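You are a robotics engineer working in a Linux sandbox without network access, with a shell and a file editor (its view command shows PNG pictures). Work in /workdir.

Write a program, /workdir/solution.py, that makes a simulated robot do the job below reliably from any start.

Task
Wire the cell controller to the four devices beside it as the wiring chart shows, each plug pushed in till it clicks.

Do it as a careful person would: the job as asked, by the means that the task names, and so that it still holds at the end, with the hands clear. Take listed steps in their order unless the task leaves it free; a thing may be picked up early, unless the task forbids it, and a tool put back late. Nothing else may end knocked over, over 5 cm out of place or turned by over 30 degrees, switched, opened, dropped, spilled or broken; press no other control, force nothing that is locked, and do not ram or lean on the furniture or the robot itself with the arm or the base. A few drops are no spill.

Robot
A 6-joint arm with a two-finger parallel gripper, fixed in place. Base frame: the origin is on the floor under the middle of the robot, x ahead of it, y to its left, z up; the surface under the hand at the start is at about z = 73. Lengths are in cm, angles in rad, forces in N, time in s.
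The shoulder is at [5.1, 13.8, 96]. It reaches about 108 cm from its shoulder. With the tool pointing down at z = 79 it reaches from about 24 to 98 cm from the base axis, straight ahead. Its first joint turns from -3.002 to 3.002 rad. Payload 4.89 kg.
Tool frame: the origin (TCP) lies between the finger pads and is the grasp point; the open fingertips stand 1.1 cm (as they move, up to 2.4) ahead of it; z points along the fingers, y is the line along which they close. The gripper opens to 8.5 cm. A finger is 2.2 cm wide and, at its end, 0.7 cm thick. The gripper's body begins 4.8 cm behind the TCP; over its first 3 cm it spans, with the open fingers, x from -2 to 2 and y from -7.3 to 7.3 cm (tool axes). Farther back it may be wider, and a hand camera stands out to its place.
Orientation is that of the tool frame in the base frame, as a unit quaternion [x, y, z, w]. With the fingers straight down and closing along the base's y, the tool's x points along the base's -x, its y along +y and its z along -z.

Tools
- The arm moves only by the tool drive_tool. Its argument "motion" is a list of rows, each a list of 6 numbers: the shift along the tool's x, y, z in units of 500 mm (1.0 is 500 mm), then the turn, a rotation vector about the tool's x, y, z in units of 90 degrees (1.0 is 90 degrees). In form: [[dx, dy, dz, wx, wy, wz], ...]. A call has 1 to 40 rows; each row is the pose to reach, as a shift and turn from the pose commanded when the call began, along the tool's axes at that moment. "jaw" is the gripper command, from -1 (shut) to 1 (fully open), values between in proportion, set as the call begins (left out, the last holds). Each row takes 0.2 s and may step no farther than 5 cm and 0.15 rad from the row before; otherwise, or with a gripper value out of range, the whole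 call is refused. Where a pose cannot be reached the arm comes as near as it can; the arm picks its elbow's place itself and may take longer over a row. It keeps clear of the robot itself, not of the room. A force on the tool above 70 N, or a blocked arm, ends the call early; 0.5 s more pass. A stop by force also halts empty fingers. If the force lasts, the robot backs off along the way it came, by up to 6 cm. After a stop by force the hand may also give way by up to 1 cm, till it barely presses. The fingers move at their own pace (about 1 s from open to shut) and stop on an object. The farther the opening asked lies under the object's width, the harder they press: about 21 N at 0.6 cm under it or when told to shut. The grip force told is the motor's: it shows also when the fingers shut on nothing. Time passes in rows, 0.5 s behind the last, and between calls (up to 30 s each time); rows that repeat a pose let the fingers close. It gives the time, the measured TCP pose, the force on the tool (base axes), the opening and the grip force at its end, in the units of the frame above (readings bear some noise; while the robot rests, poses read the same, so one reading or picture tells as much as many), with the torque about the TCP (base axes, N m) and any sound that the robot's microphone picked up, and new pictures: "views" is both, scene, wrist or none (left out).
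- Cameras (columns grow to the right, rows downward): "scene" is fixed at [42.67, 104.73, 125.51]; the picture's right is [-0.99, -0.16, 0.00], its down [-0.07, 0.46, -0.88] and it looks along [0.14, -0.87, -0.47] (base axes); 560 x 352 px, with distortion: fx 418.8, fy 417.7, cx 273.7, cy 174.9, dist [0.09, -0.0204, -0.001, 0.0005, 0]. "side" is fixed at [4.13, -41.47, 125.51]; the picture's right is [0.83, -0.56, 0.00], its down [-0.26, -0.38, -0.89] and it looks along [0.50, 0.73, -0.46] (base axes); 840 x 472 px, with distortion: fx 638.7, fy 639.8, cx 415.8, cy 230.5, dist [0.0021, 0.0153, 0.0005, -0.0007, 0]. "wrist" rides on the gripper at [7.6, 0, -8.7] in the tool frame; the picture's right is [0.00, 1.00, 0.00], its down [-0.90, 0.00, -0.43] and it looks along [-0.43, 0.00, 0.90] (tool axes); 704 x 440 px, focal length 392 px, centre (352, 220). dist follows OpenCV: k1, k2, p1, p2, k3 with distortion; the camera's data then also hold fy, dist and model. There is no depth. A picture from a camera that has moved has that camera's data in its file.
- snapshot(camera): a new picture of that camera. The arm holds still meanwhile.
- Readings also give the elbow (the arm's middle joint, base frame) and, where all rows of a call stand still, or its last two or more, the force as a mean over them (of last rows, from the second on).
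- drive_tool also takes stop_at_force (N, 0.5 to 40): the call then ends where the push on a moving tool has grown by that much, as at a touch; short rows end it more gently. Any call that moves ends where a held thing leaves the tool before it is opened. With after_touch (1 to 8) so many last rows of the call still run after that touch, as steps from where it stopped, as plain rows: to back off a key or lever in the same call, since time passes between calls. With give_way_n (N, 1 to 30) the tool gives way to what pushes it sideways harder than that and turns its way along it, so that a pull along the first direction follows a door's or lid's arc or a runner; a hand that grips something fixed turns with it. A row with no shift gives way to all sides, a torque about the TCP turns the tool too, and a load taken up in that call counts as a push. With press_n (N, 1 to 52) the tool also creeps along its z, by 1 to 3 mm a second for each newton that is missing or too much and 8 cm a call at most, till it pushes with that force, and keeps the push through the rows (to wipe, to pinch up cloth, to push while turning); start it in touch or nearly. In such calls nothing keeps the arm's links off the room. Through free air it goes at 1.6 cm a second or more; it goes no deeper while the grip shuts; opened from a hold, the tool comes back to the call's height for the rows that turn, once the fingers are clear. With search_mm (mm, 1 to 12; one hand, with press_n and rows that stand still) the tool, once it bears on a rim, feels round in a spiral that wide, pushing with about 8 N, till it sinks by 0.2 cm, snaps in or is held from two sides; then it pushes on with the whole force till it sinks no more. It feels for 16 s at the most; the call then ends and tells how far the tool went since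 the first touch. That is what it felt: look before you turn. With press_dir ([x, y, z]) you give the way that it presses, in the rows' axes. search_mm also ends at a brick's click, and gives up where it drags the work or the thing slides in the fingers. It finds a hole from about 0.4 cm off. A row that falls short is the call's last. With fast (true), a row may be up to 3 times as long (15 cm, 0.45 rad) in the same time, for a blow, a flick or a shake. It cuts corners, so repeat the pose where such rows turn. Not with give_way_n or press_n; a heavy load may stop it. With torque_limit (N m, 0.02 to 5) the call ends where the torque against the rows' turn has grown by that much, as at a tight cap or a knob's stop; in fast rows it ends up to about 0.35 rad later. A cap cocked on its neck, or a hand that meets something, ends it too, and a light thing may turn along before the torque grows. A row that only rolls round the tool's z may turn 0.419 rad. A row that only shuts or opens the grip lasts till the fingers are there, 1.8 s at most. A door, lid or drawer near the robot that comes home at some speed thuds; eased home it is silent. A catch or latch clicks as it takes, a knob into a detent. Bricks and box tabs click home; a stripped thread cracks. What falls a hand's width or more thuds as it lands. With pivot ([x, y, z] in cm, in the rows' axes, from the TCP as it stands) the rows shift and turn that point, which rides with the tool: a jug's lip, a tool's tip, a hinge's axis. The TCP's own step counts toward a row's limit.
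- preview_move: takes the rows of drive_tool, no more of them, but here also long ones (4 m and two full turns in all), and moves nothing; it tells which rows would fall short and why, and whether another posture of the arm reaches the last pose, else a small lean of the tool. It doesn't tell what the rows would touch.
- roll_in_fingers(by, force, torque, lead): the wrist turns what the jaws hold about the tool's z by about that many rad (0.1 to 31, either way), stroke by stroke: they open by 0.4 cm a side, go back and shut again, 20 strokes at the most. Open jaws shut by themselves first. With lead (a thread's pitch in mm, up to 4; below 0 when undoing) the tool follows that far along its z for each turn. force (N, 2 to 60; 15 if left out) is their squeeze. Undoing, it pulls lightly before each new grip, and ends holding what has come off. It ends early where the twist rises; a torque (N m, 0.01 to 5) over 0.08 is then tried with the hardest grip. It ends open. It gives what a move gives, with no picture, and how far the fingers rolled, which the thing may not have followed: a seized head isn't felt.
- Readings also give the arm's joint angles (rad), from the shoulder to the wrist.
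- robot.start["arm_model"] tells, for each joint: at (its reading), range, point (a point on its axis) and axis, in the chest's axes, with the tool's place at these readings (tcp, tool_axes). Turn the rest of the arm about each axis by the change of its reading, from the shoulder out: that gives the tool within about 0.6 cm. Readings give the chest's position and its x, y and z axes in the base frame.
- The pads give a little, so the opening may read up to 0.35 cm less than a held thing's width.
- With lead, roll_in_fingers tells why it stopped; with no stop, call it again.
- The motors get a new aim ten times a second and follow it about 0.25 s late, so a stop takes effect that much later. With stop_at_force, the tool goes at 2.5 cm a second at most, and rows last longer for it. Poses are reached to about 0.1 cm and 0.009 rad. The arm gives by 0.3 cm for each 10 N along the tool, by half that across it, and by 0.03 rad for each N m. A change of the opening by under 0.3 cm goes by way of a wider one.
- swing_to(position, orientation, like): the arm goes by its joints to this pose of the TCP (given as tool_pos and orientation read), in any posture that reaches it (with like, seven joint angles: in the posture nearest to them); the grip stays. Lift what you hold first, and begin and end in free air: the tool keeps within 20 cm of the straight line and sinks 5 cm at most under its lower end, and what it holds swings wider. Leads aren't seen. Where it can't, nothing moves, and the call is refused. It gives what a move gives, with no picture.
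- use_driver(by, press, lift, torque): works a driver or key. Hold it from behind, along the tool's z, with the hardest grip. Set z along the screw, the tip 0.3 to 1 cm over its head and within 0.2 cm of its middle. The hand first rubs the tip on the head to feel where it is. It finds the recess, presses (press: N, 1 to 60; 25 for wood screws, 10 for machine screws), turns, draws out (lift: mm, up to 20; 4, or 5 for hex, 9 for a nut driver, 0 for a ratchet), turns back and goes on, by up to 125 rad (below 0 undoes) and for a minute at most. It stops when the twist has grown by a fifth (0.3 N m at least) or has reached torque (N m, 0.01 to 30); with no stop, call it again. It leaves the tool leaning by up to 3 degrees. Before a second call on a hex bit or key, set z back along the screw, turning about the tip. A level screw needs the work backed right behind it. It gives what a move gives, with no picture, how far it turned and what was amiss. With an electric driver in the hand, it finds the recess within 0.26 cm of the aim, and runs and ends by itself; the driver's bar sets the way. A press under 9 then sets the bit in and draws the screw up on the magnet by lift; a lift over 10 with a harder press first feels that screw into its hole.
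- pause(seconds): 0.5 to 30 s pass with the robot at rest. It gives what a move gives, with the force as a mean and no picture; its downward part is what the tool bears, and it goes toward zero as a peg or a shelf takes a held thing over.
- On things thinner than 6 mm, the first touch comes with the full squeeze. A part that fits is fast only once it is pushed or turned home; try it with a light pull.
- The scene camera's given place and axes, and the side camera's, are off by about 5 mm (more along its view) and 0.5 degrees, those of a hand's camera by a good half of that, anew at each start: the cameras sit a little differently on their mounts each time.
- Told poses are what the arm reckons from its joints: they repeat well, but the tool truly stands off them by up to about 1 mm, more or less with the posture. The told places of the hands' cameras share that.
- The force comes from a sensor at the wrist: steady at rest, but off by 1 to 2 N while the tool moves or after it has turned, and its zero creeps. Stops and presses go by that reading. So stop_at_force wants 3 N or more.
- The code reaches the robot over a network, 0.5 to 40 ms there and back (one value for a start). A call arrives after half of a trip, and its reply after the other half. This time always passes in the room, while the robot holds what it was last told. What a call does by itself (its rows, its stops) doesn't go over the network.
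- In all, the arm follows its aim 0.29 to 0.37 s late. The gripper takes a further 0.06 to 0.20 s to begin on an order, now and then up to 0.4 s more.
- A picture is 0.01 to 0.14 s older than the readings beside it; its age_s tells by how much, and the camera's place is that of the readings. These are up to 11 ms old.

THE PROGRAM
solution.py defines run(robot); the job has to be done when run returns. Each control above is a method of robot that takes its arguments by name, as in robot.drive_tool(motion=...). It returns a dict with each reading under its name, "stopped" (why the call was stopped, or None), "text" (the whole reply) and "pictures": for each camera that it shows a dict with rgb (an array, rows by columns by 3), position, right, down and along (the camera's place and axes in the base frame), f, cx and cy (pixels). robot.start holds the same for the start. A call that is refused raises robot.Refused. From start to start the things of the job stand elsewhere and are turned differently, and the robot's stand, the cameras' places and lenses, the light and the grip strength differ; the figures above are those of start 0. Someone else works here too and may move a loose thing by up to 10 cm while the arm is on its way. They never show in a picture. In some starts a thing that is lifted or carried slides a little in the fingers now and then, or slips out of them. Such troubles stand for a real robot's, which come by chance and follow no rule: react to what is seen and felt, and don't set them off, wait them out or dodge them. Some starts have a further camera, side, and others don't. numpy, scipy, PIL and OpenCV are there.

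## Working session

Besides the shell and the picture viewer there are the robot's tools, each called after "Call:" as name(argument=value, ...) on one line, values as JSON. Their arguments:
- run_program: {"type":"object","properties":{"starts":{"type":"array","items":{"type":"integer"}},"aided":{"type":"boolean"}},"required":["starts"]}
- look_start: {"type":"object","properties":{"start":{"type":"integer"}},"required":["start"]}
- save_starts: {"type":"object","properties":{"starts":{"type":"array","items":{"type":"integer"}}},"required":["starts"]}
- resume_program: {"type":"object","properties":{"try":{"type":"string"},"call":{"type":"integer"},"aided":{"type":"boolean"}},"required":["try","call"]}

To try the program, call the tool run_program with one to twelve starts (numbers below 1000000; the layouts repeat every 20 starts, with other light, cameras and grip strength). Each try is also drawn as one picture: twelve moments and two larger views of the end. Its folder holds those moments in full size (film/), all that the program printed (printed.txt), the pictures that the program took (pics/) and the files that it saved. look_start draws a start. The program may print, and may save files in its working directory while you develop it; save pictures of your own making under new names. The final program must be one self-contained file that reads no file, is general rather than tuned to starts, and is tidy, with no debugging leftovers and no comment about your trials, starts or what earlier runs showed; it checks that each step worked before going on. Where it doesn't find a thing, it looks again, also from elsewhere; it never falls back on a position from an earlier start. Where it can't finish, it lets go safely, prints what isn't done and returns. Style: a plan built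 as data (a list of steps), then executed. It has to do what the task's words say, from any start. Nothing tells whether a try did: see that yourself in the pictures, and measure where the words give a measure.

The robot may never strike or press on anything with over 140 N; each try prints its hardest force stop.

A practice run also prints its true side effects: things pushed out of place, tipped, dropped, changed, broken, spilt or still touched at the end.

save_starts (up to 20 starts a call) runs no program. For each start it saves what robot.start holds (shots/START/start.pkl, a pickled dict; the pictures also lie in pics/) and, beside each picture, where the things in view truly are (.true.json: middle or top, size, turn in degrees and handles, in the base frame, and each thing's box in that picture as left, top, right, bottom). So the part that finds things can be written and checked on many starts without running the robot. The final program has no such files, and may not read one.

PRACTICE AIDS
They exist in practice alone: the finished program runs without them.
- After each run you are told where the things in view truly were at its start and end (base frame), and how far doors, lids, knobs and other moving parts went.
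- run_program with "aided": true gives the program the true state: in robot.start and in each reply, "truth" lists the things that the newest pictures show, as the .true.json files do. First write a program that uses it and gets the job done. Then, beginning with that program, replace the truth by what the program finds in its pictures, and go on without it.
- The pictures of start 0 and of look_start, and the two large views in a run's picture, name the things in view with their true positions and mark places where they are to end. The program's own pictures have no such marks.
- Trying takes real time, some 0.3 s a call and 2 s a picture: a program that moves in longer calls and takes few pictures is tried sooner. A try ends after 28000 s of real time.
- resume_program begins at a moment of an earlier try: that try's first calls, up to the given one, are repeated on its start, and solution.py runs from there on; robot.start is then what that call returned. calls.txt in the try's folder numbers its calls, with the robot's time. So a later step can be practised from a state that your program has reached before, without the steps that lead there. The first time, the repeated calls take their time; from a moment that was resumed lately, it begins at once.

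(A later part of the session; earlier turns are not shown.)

View /workdir/v/a.png

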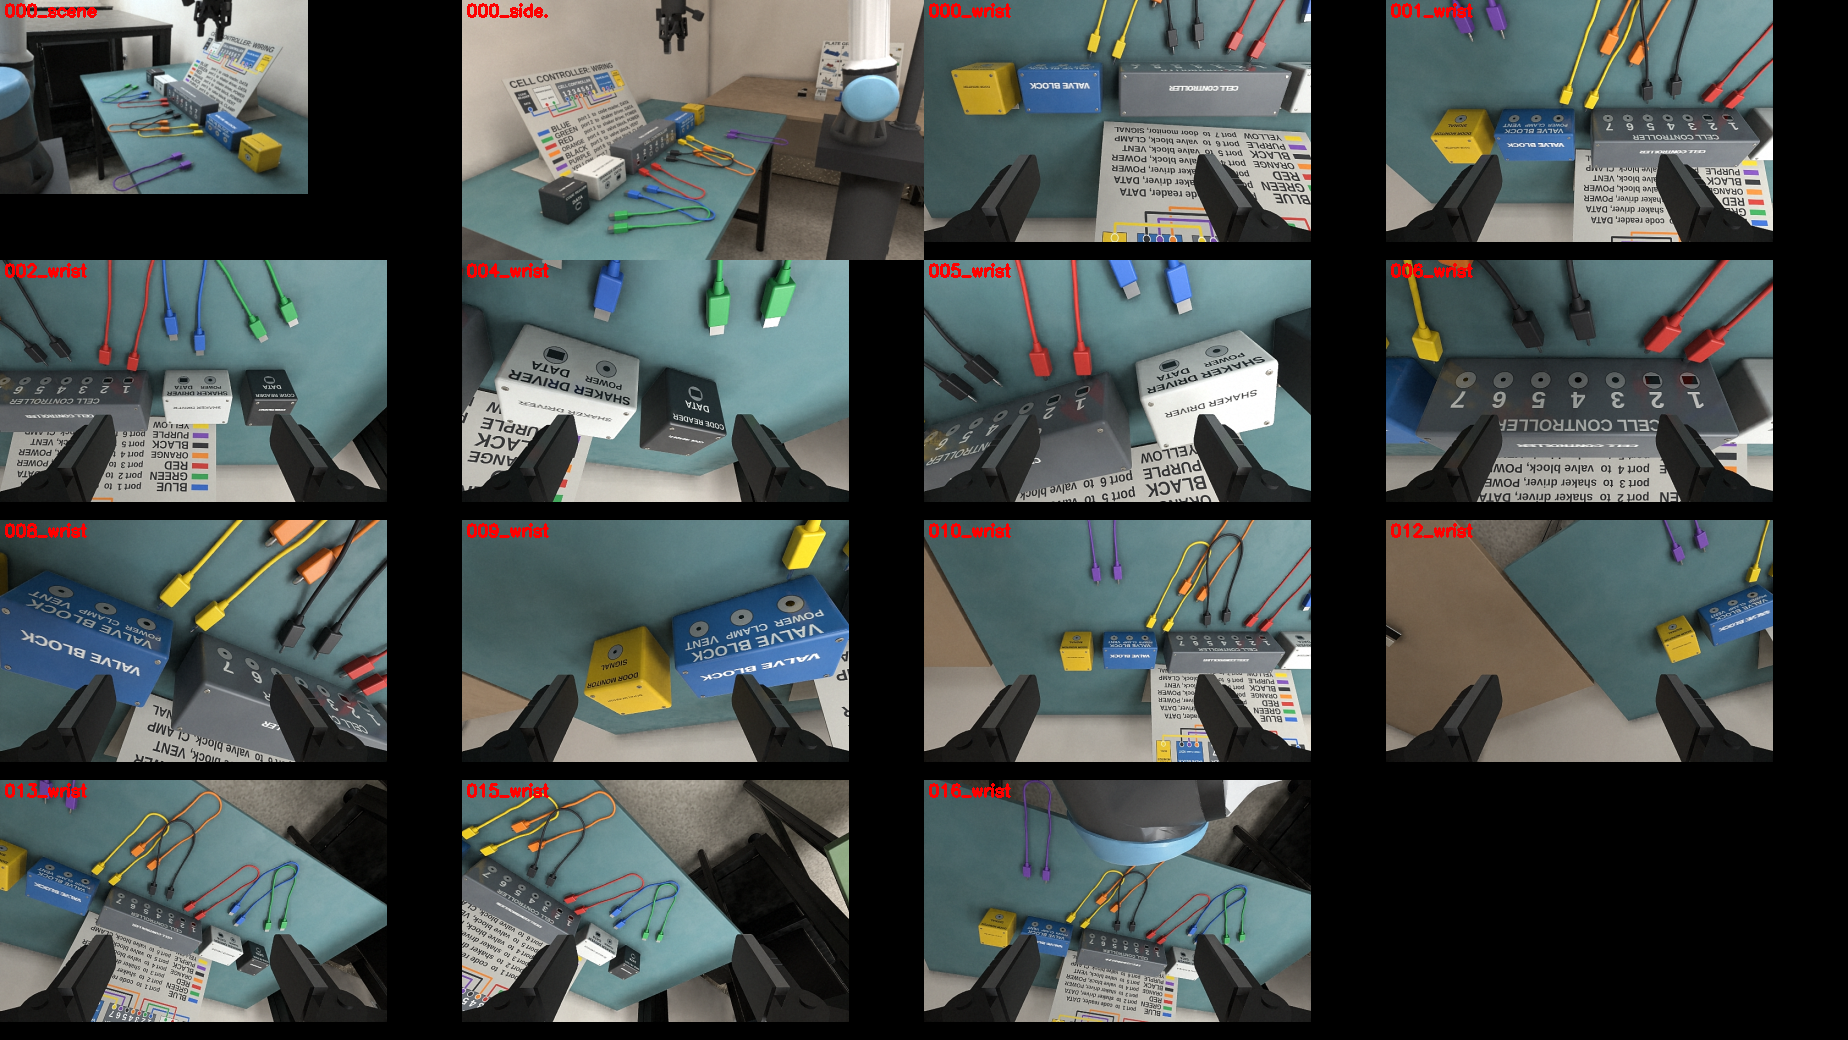

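```bash
cd /workdir && wc -l src/*.py && ls runs | tail -15
```

```text
   90 src/00_head.py
   72 src/10_view.py
  118 src/15_arm.py
   30 src/20_coarse.py
  181 src/25_row.py
  126 src/30_sight.py
  186 src/35_plugs.py
  128 src/40_clutter.py
  213 src/45_grips.py
  138 src/48_plan.py
  533 src/50_job.py
   11 src/90_run.py
 1826 total
024_start113
024_start115
024_start116
025_start120
025_start121
025_start123
025_start125
025_start126
025_start127
025_start128
025_start129
025_start135
025_start137
025_start138
025_start139
```

```bash
cd /workdir && cat src/00_head.py src/10_view.py src/15_arm.py src/20_coarse.py
```

```text
"""Wire the cell controller to the four devices beside it, as the wiring chart shows.

Lengths are in cm, angles in rad, forces in N. The row frame has its origin on the table under the
middle of the controller's face, x into the faces, y to the left and z up. A plug's frame has its
origin in the middle of the body and x toward the tip.
"""
import copy
import functools
import itertools
from collections import Counter
from dataclasses import dataclass, field, replace

import cv2
import numpy as np
from scipy.ndimage import distance_transform_edt, map_coordinates, maximum_filter
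from scipy.optimize import least_squares
from scipy.spatial.transform import Rotation

# The wiring chart: lead, controller port, device, socket of that device.
CHART = [
    ("blue", "1", "code reader", "DATA"),
    ("green", "2", "shaker driver", "DATA"),
    ("red", "3", "shaker driver", "POWER"),
    ("orange", "4", "valve block", "POWER"),
    ("black", "5", "valve block", "VENT"),
    ("purple", "6", "valve block", "CLAMP"),
    ("yellow", "7", "door monitor", "SIGNAL"),
]

# The housings from left to right: width, depth, height, socket pitch, sockets from left to right.
HOUSINGS = {
    "code reader": (6.8, 7.0, 7.0, 0.0, {"DATA": "data"}),
    "shaker driver": (10.8, 7.0, 6.5, 4.4, {"POWER": "power", "DATA": "data"}),
    "controller": (25.6, 7.0, 8.0, 3.4, {"1": "data", "2": "data", "3": "power", "4": "power",
                                         "5": "signal", "6": "signal", "7": "signal"}),
    "valve block": (12.8, 7.0, 6.5, 3.8, {"POWER": "power", "CLAMP": "signal", "VENT": "signal"}),
    "door monitor": (6.8, 7.0, 7.0, 0.0, {"SIGNAL": "signal"}),
}
TABLE_Z = 73.0          # first guess; the sockets give the real height
SOCKET_HEIGHT = 2.8
BEZEL_RADIUS = 0.9
HOLE = {"data": (0.63, 0.43), "power": (0.31, 0.31), "signal": (0.21, 0.21)}   # half sizes

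BODY = np.array([1.4, 0.8, 0.7])        # half sizes of a plug's body
RELIEF = 0.9                            # length of the strain relief behind it
LEAD_LENGTH = 42.5                      # between the middles of a lead's plugs
TIP = {"data": 1.3, "power": 0.9, "signal": 1.4}
KIND = {lead: HOUSINGS["controller"][4][port] for lead, port, _, _ in CHART}
LEADS = [lead for lead, *_ in CHART]
ENDS = {lead: (("controller", port), (device, name)) for lead, port, device, name in CHART}
LEAD_OF = {socket: lead for lead in LEADS for socket in ENDS[lead]}
OTHER_END = {a: b for pair in ENDS.values() for a, b in (pair, pair[::-1])}

UP = np.array([0.0, 0.0, 1.0])
deg = np.radians


class Trouble(Exception):
    """A step did not work."""


def turn(axis, angle):
    return Rotation.from_euler(axis, angle).as_matrix()


def rotation(vector):
    return Rotation.from_rotvec(vector).as_matrix()


def rotvec(matrix):
    return Rotation.from_matrix(matrix).as_rotvec()


def unit(v):
    return v / (np.linalg.norm(v, axis=-1, keepdims=True) + 1e-12)


def wrap(angle):
    return (angle + np.pi) % (2 * np.pi) - np.pi


def heading(yaw):
    return np.array([np.cos(yaw), np.sin(yaw), 0.0])


def hand(yaw, tilt):
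    """Tool axes with the fingers down and leaning toward the heading yaw; the camera trails."""
    return turn("z", yaw) @ turn("y", -tilt) @ np.diag([-1.0, 1.0, -1.0])


# ---------------------------------------------------------------- pictures

TABLE_RGB = np.array([105.0, 140.0, 138.0])
HUES = {"red": (-22, 14), "orange": (14, 42), "yellow": (42, 75), "green": (105, 155),
        "blue": (205, 245), "purple": (252, 300)}


class View:
    """One picture with its camera. `mount` corrects a told camera pose by a shift and a turn;
    `tool` is the position, axes and opening of the hand that carries the camera."""

    def __init__(self, picture, mount=None, tool=None):
        self.rgb = np.asarray(picture["rgb"])
        self.told_position = np.array(picture["position"], float)
        self.told_axes = Rotation.from_matrix(
            np.stack([picture[k] for k in ("right", "down", "along")], 1)).as_matrix()
        self.focal = np.array([picture["f"], picture.get("fy", picture["f"])], float)
        self.centre = np.array([picture["cx"], picture["cy"]], float)
        self.dist = np.array(picture["dist"], float) if "dist" in picture else None
        self.tool = tool
        self.set_mount(np.zeros(6) if mount is None else mount)
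        self._colours = None

    def set_mount(self, mount):
        self.position = self.told_position + self.told_axes @ mount[:3]
        self.axes = self.told_axes @ rotation(mount[3:])

    def depth(self, points):
        return (points - self.position) @ self.axes[:, 2]

    def project(self, points):
        """Pixels of points; the lens distortion of the fixed cameras is left out."""
        q = (np.asarray(points) - self.position) @ self.axes
        return q[..., :2] / np.maximum(q[..., 2:], 1e-3) * self.focal + self.centre

    def ray(self, pixel):
        xy = (np.asarray(pixel, float) - self.centre) / self.focal
        if self.dist is not None:
            xy = cv2.undistortPoints(xy.reshape(-1, 1, 2), np.eye(3), self.dist).reshape(xy.shape)
        return np.concatenate([xy, np.ones_like(xy[..., :1])], -1) @ self.axes.T

    def hit(self, pixel, point, normal=UP):
        """Where the rays through pixels meet a plane."""
        ray = self.ray(pixel)
        return self.position + ray * (((point - self.position) @ normal) / (ray @ normal))[..., None]

    def sample(self, image, points, outside=0, method=cv2.INTER_LINEAR):
        uv = self.project(points).astype(np.float32)
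        return cv2.remap(image, uv[..., 0], uv[..., 1], method, borderMode=cv2.BORDER_CONSTANT, borderValue=outside)

    def inside(self, points, margin=0):
        uv = self.project(points)
        size = np.array(self.rgb.shape[1::-1])
        return np.all((uv >= margin) & (uv <= size - 1 - margin), -1)

    def colours(self):
        """Masks of the table and of the leads' colours, with the table as the white balance."""
        if self._colours is None:
            rgb = cv2.GaussianBlur(self.rgb.astype(np.float32), (0, 0), 0.7)
            hue, sat, val = cv2.split(cv2.cvtColor(rgb, cv2.COLOR_RGB2HSV))
            teal = (hue > 145) & (hue < 203) & (sat > 0.12) & (sat < 0.5) & (val > 40)
            if teal.sum() > 500:
                gain = TABLE_RGB / np.median(rgb[teal], 0)
                rgb = rgb * (gain / gain.mean()).astype(np.float32) ** 0.7
                hue, sat, val = cv2.split(cv2.cvtColor(rgb, cv2.COLOR_RGB2HSV))
            vivid = (sat > 0.3) & (sat * val > 25)
            masks = {name: vivid & ((hue - low) % 360 < high - low) for name, (low, high) in HUES.items()}
            masks["table"] = (hue > 155) & (hue < 203) & (sat > 0.12) & (sat < 0.55)
            self._colours = masks
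        return self._colours


# ---------------------------------------------------------------- arm

CAMERA_IN_TOOL = np.array([7.6, 0.0, -8.7])
CAMERA_LEAN = np.arctan2(0.431, 0.902)
WIDE_OPEN = 8.5
FOLDED = 17.0   # the least distance from the shoulder to the end of the forearm
DRIFT = 6.0     # of the force sensor, for each rad that the hand turns


class Arm:
    """Absolute moves on top of drive_tool, whose rows count from the commanded pose."""

    def __init__(self, robot):
        self.robot = robot
        self.reply = robot.start
        self.mount = np.zeros(6)
        self.heard = ""
        self.asked = WIDE_OPEN      # the opening that the fingers were last told
        self.aim, self.aim_axes = self.position, self.axes
        model = robot.start["arm_model"]
        point, axis = np.array(model["point"]), np.array(model["axis"])
        tcp, along = np.array(model["tcp"]), np.array(model["tool_axes"])[2]
        wrist = point[6] + along * ((point[5] - point[6]) @ along)
        self.shoulder = np.array(robot.start["chest position"]) + point[0]
        self.hand_length = np.linalg.norm(tcp - wrist)
        self.wrist_length = np.linalg.norm(wrist - point[5])
        self.side_step = (point[5] - point[0]) @ axis[1]
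        self.arm_length = sum(np.linalg.norm(np.cross(point[b] - point[a], axis[1])) for a, b in ((1, 3), (3, 4)))

    @property
    def position(self):
        return np.array(self.reply["tool_pos"], float)

    @property
    def axes(self):
        return Rotation.from_quat(self.reply["orientation"]).as_matrix()

    @property
    def force(self):
        return np.array(self.reply.get("mean force", self.reply["contact_force"]), float)

    @property
    def opening(self):
        return self.reply["grip_width"]

    def reaches(self, position, axes):
        """Whether the pose leaves the elbow neither stretched nor folded, and the hand free to roll."""
        wrist = position - self.hand_length * axes[:, 2] - self.shoulder
        out = np.hypot(*wrist[:2])
        if out < self.side_step + 8:
            return False
        across = heading(np.arctan2(wrist[1], wrist[0]) - np.arcsin(self.side_step / out) + np.pi / 2)
        forearm_end = wrist - self.side_step * across - self.wrist_length * unit(np.cross(axes[:, 2], across))
        return FOLDED < np.linalg.norm(forearm_end) < self.arm_length - 1.3 and axes[:, 1] @ across > np.cos(deg(160))

    def move(self, *poses, step=4.0, rest=0, opening=None, **options):
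        """Straight lines through poses (position, axes), `rest` rows of standing still at the end."""
        path, (p0, r0) = [], (self.aim, self.aim_axes)
        for p1, r1 in poses:
            swing = rotvec(r0.T @ r1)
            count = int(max(np.linalg.norm(p1 - p0) / step, np.linalg.norm(swing) / min(0.13, 0.06 * step))) + 1
            path += [(p0 + (p1 - p0) * k / count, r0 @ rotation(swing * k / count)) for k in range(1, count + 1)]
            p0, r0 = p1, r1
            if "stop_at_force" in options:
                options["stop_at_force"] = float(min(options["stop_at_force"] + DRIFT * np.linalg.norm(swing), 30))
        path += [(p0, r0)] * (rest if path else max(rest, 1))
        if opening is not None:
            self.asked = opening
            options["jaw"] = float(np.clip(2 * opening / WIDE_OPEN - 1, -1, 1))
        views = options.pop("views", "none")
        while path:
            part, path = path[:40], path[40:]
            rows = [[*(self.aim_axes.T @ (p - self.aim) / 50), *(rotvec(self.aim_axes.T @ r) / (np.pi / 2))]
                    for p, r in part]
            self.reply = self.robot.drive_tool(motion=[[float(v) for v in row] for row in rows],
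                                               views="none" if path else views, **options)
            self.aim, self.aim_axes = part[-1]
            self.heard += f" {self.reply.get('heard') or ''}"
            if self.reply["stopped"] or "out of reach" in self.reply["text"]:
                self.aim, self.aim_axes = self.position, self.axes
                return False
        if rest >= 2 and np.linalg.norm(self.force) < 3.5:
            self.aim, self.aim_axes = self.position, self.axes
        return True

    def shift(self, by, **options):
        return self.move((self.aim + by, self.aim_axes), **options)

    def look(self, *poses, **options):
        """Goes through the poses, comes to rest and gives the wrist camera's view."""
        self.move(*poses, rest=2, views="wrist", **options)
        if "wrist" not in self.reply.get("pictures", {}):
            self.reply = {**self.reply, "pictures": self.robot.snapshot(camera="wrist")["pictures"]}
        return View(self.reply["pictures"]["wrist"], self.mount, (self.position, self.axes, self.opening))

    def aloft(self, tip, yaw):
        """The pose with the shut fingertips at a place. Where the arm would not reach, the hand leans outward,
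        and then stops short of the place."""
        out = unit((tip - self.shoulder) * [1, 1, 0])
        for short, lean in itertools.product(range(0, 30, 3), deg(np.arange(0, 51, 5))):
            axes = rotation(lean * np.cross(out, UP)) @ hand(yaw, 0)
            pose = tip - short * out - fingertip(0) * axes[:, 2], axes
            if self.reaches(*pose):
                return pose
        return tip + fingertip(0) * UP, hand(yaw, 0)

    def viewpoint(self, target, yaw, tilt, distance, lean=0.0):
        """The pose whose camera sees the target from that distance, `lean` above the picture's middle.
        The hand is tilted more or less where the arm would not reach."""
        def pose(tilt):
            axes, angle = hand(yaw, tilt), tilt + CAMERA_LEAN - lean
            sight = np.sin(angle) * heading(yaw) - np.cos(angle) * UP
            return target - distance * sight - axes @ CAMERA_IN_TOOL, axes

        poses = (pose(other) for other in sorted(deg(np.arange(-20, 43, 2)), key=lambda other: abs(other - tilt)))
        return next((p for p in itertools.chain([pose(tilt)], poses) if self.reaches(*p)), pose(tilt))


def guess_rows(view):
    """Rough places of the row, best first, from the blue valve block and the yellow door monitor
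    beside it: (score, middle of the valve block's face on the table, yaw)."""
    masks = view.colours()

    def blobs(mask, least, most):
        mask = cv2.morphologyEx(mask.astype(np.uint8), cv2.MORPH_CLOSE, np.ones((3, 3), np.uint8))
        mask = cv2.morphologyEx(mask, cv2.MORPH_OPEN, np.ones((7, 7), np.uint8))
        count, labels, stats, centres = cv2.connectedComponentsWithStats(mask)
        for k in range(1, count):
            place = view.hit(centres[k], UP * (TABLE_Z + 3.6))
            depth = view.depth(place)
            area = stats[k, cv2.CC_STAT_AREA] * (depth / view.focal[0]) ** 2
            if 10 < depth < 200 and least < area < most and np.hypot(*place[:2]) < 125:
                blob = (labels == k).astype(np.uint8)
                ring = cv2.dilate(blob, np.ones((15, 15), np.uint8)) > cv2.dilate(blob, np.ones((5, 5), np.uint8))
                yield place, area, masks["table"][ring].mean()

    guesses = []
    for (blue, blue_area, blue_table), (yellow, yellow_area, yellow_table) in itertools.product(
            blobs(masks["blue"], 25, 220), list(blobs(masks["yellow"], 20, 150))):
        left = blue - yellow
        yaw = np.arctan2(-left[0], left[1])
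        if 9 < np.linalg.norm(left) < 19 and heading(yaw) @ blue > 0:
            face = blue - 3.3 * heading(yaw)
            score = (blue_table + yellow_table) * min(blue_area / 100, 1) * min(yellow_area / 65, 1)
            guesses.append((score, np.array([face[0], face[1], TABLE_Z]), yaw))
    return sorted(guesses, key=lambda g: -g[0])
```

```bash
cd /workdir && cat src/25_row.py
```

```text
# ---------------------------------------------------------------- the row of housings

@dataclass
class Row:
    origin: np.ndarray
    yaw: float
    offsets: dict       # housing -> y of its middle

    @property
    def axes(self):
        return turn("z", self.yaw)

    def world(self, local):
        return np.asarray(local, float) @ self.axes.T + self.origin

    def local(self, world):
        return (np.asarray(world, float) - self.origin) @ self.axes

    def socket(self, housing, name):
        return self.world([0.0, self.offsets[housing] + socket_offsets(housing)[name], SOCKET_HEIGHT])

    def sockets(self):
        return [(housing, name) for housing in self.offsets for name in HOUSINGS[housing][4]]


def socket_offsets(housing):
    pitch, names = HOUSINGS[housing][3:]
    return {name: pitch * ((len(names) - 1) / 2 - k) for k, name in enumerate(names)}


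def socket_layers(u, v, kind, blur):
    """What a socket's picture is made of, over the plane of its face: hole, bezel and its outline."""
    radius = np.hypot(u, v)
    a, b = HOLE[kind]
    hole = np.maximum(np.abs(u) - a, np.abs(v) - b) if kind == "data" else radius - a
    return np.stack([0.5 - 0.5 * np.tanh(hole / blur),
                     0.5 - 0.5 * np.tanh((radius - BEZEL_RADIUS) / blur),
                     np.exp(-((radius - BEZEL_RADIUS) / (1.3 * blur)) ** 2)], -1)


def spot_sockets(view, middle, yaw):
    """Sockets on a face that lies roughly through `middle`: (point, kind, score)."""
    scale, reach = 11, 13
    left = heading(yaw + np.pi / 2)
    u, v = np.meshgrid(np.arange(-45, 45, 1 / scale), np.arange(-8, 8, 1 / scale))
    points = middle + u[..., None] * left + v[..., None] * UP
    face = view.sample(view.rgb.astype(np.float32), points)
    ku, kv = np.meshgrid(*[np.arange(-reach, reach + 1) / scale] * 2)
    window = np.hypot(ku, kv) < 1.2

    def weigh(image, weights):
        kernel = np.zeros(window.shape, np.float32)
        kernel[window] = weights
        return cv2.filter2D(image, -1, kernel)

    mean = weigh(face, 1 / window.sum())
    spread = (weigh(face ** 2, 1.0) - window.sum() * mean ** 2).sum(-1) + 40 * window.sum()
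    scores = []
    for kind in HOLE:
        layers = socket_layers(ku[window], kv[window], kind, 0.09)
        basis, mix = np.linalg.qr(layers - layers.mean(0))
        parts = np.stack([weigh(face, b) for b in basis.T], -1)
        hole = (parts @ np.linalg.inv(mix)[0]).mean(-1)
        scores.append(np.where(hole < -0.25 * mean.mean(-1), (parts ** 2).sum((-1, -2)) / spread, 0))
    best = np.max(scores, 0).astype(np.float32) * view.inside(points, 14)
    peaks = (best > 0.55) & (best == cv2.dilate(best, np.ones((21, 21), np.uint8)))
    return [(view.hit(view.project(points[i, j]), UP * (TABLE_Z + SOCKET_HEIGHT)),
             list(HOLE)[np.argmax([s[i, j] for s in scores])], best[i, j]) for i, j in zip(*np.nonzero(peaks))]


def straighten(spots, valve, yaw):
    """The valve block's place and the row's yaw, moved onto the line that most spotted sockets lie on."""
    points = np.array([s[0] for s in spots])
    best = 3.0, valve, yaw
    for a, b in itertools.combinations(points, 2):
        left = unit(b - a) * np.sign((b - a) @ heading(yaw + np.pi / 2))
        if np.linalg.norm(b - a) < 10 or left @ heading(yaw + np.pi / 2) < np.cos(deg(20)):
            continue
        ahead = np.cross(left, UP)
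        support = np.sum(np.clip(1 - ((points - a) @ ahead / 0.8) ** 2, 0, 1) * [s[2] for s in spots])
        if support > best[0]:
            best = support, valve + ((a - valve) @ ahead) * ahead, np.arctan2(ahead[1], ahead[0])
    return best[1:]


def match_row(spots, valve, yaw):
    """Lays the housings' socket patterns on spotted sockets, outward from the valve block."""
    left = heading(yaw + np.pi / 2)
    spots = [spot for spot in spots if abs((spot[0] - valve) @ heading(yaw)) < 0.9]
    if len(spots) < 8:
        return None
    along, kinds = np.array([(s[0] - valve) @ left for s in spots]), np.array([s[1] for s in spots])

    def place(housing, low, high):
        places = np.arange(low, high, 0.05)
        fits = np.array([np.max(np.exp(-((places[:, None] + offset - along) / 0.45) ** 2)
                                * np.where(kinds == HOUSINGS[housing][4][name], 1.0, 0.6), 1)
                         for name, offset in socket_offsets(housing).items()]).mean(0)
        return places[np.argmax(fits)] if fits.max() > 0.55 else None

    offsets = {"valve block": place("valve block", -9, 9)}
    for housing, beside, side in (("door monitor", "valve block", -1), ("controller", "valve block", 1),
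                                  ("shaker driver", "controller", 1), ("code reader", "shaker driver", 1)):
        if offsets[beside] is None:
            return None
        touching = offsets[beside] + side * (HOUSINGS[housing][0] + HOUSINGS[beside][0]) / 2
        offsets[housing] = place(housing, *sorted((touching, touching + side * 9)))
    if None in offsets.values():
        return None
    return Row(valve + offsets["controller"] * left, yaw, {h: offsets[h] - offsets["controller"] for h in HOUSINGS})


def centre_socket(view, point, yaw, kind, hidden=None, reach=0.6):
    """The pixel of the socket's middle near `point`, or None if no socket shows there."""
    if not view.inside(point, 1.0 * view.focal[0] / view.depth(point)):
        return None
    size = view.depth(point) / view.focal[0]
    span = int((1.3 + reach) / size)
    pixels = np.stack(np.meshgrid(*[np.arange(-span, span + 1)] * 2), -1).reshape(-1, 2)
    pixels = pixels + np.round(view.project(point)).astype(int)
    pixels = pixels[np.all((pixels >= 0) & (pixels < view.rgb.shape[1::-1]), 1)]
    if hidden is not None:
        pixels = pixels[~hidden[pixels[:, 1], pixels[:, 0]]]
    frame = np.stack([heading(yaw + np.pi / 2), UP], 1)
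    plane = (view.hit(pixels, point, heading(yaw)) - point) @ frame
    colour = view.rgb[pixels[:, 1], pixels[:, 0]].astype(float)

    def solve(x, chosen):
        u, v = (plane[chosen] - x[:2]).T
        layers = np.c_[socket_layers(u, v, kind, abs(x[2]) + 0.01), np.ones(len(u)), u, v]
        weights = np.linalg.lstsq(layers, colour[chosen], rcond=None)[0]
        return layers @ weights - colour[chosen], weights

    def around(x):
        return np.linalg.norm(plane - x[:2], axis=1) < 1.15

    def misfit(x):
        chosen = around(x)
        if chosen.sum() < 0.5 / size ** 2:
            return 1.0
        rest, weights = solve(x, chosen)
        return np.sum(rest ** 2) / (np.sum(colour[chosen].var(0) + 20) * chosen.sum()) if weights[0].sum() < 0 else 1.0

    grid = np.arange(-reach, reach + 0.01, 0.2)
    x = min((np.array([u, v, 0.14]) for u in grid for v in grid), key=misfit)
    if misfit(x) > 0.7:
        return None
    for _ in range(2):
        chosen = around(x)
        x = least_squares(lambda x: solve(x, chosen)[0].ravel(), x, x_scale=0.05, max_nfev=12).x
    return view.project(point + frame @ x[:2]) if misfit(x) < 0.2 and np.abs(x[:2]).max() < reach + 0.2 else None


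def adjust_row(row, views, reach):
    """Fits the row and the camera's true place on its mount to the sockets in the views.
    Gives the row, the mount and how many good sightings each housing has."""
    sightings = []
    for view in views:
        for housing, name in row.sockets():
            pixel = centre_socket(view, row.socket(housing, name), row.yaw, HOUSINGS[housing][4][name], reach=reach)
            if pixel is not None:
                sightings.append((view, housing, name, pixel))
    devices = [h for h in HOUSINGS if h != "controller"]

    def unpack(x):
        return Row(x[6:9], x[9], {h: x[10 + devices.index(h)] if h in devices else 0.0 for h in HOUSINGS})

    def errors(x):
        for view in views:
            view.set_mount(x[:6])
        trial = unpack(x)
        return np.array([view.project(trial.socket(h, n)) - pixel for view, h, n, pixel in sightings]).reshape(-1, 2)

    first = np.r_[np.zeros(6), row.origin[:2], TABLE_Z, row.yaw, [row.offsets[h] for h in devices]]
    doubt = np.r_[[0.2] * 3, [0.004] * 3, 5, 5, 0.15, 0.2, [5] * len(devices)]
    x = least_squares(lambda x: np.r_[errors(x).ravel() / 0.4, (x - first) / doubt], first,
                      x_scale=doubt, loss="soft_l1").x
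    good = np.linalg.norm(errors(x), axis=1) < 2
    return unpack(x), x[:6], {h: sum(ok and s[1] == h for ok, s in zip(good, sightings)) for h in HOUSINGS}
```

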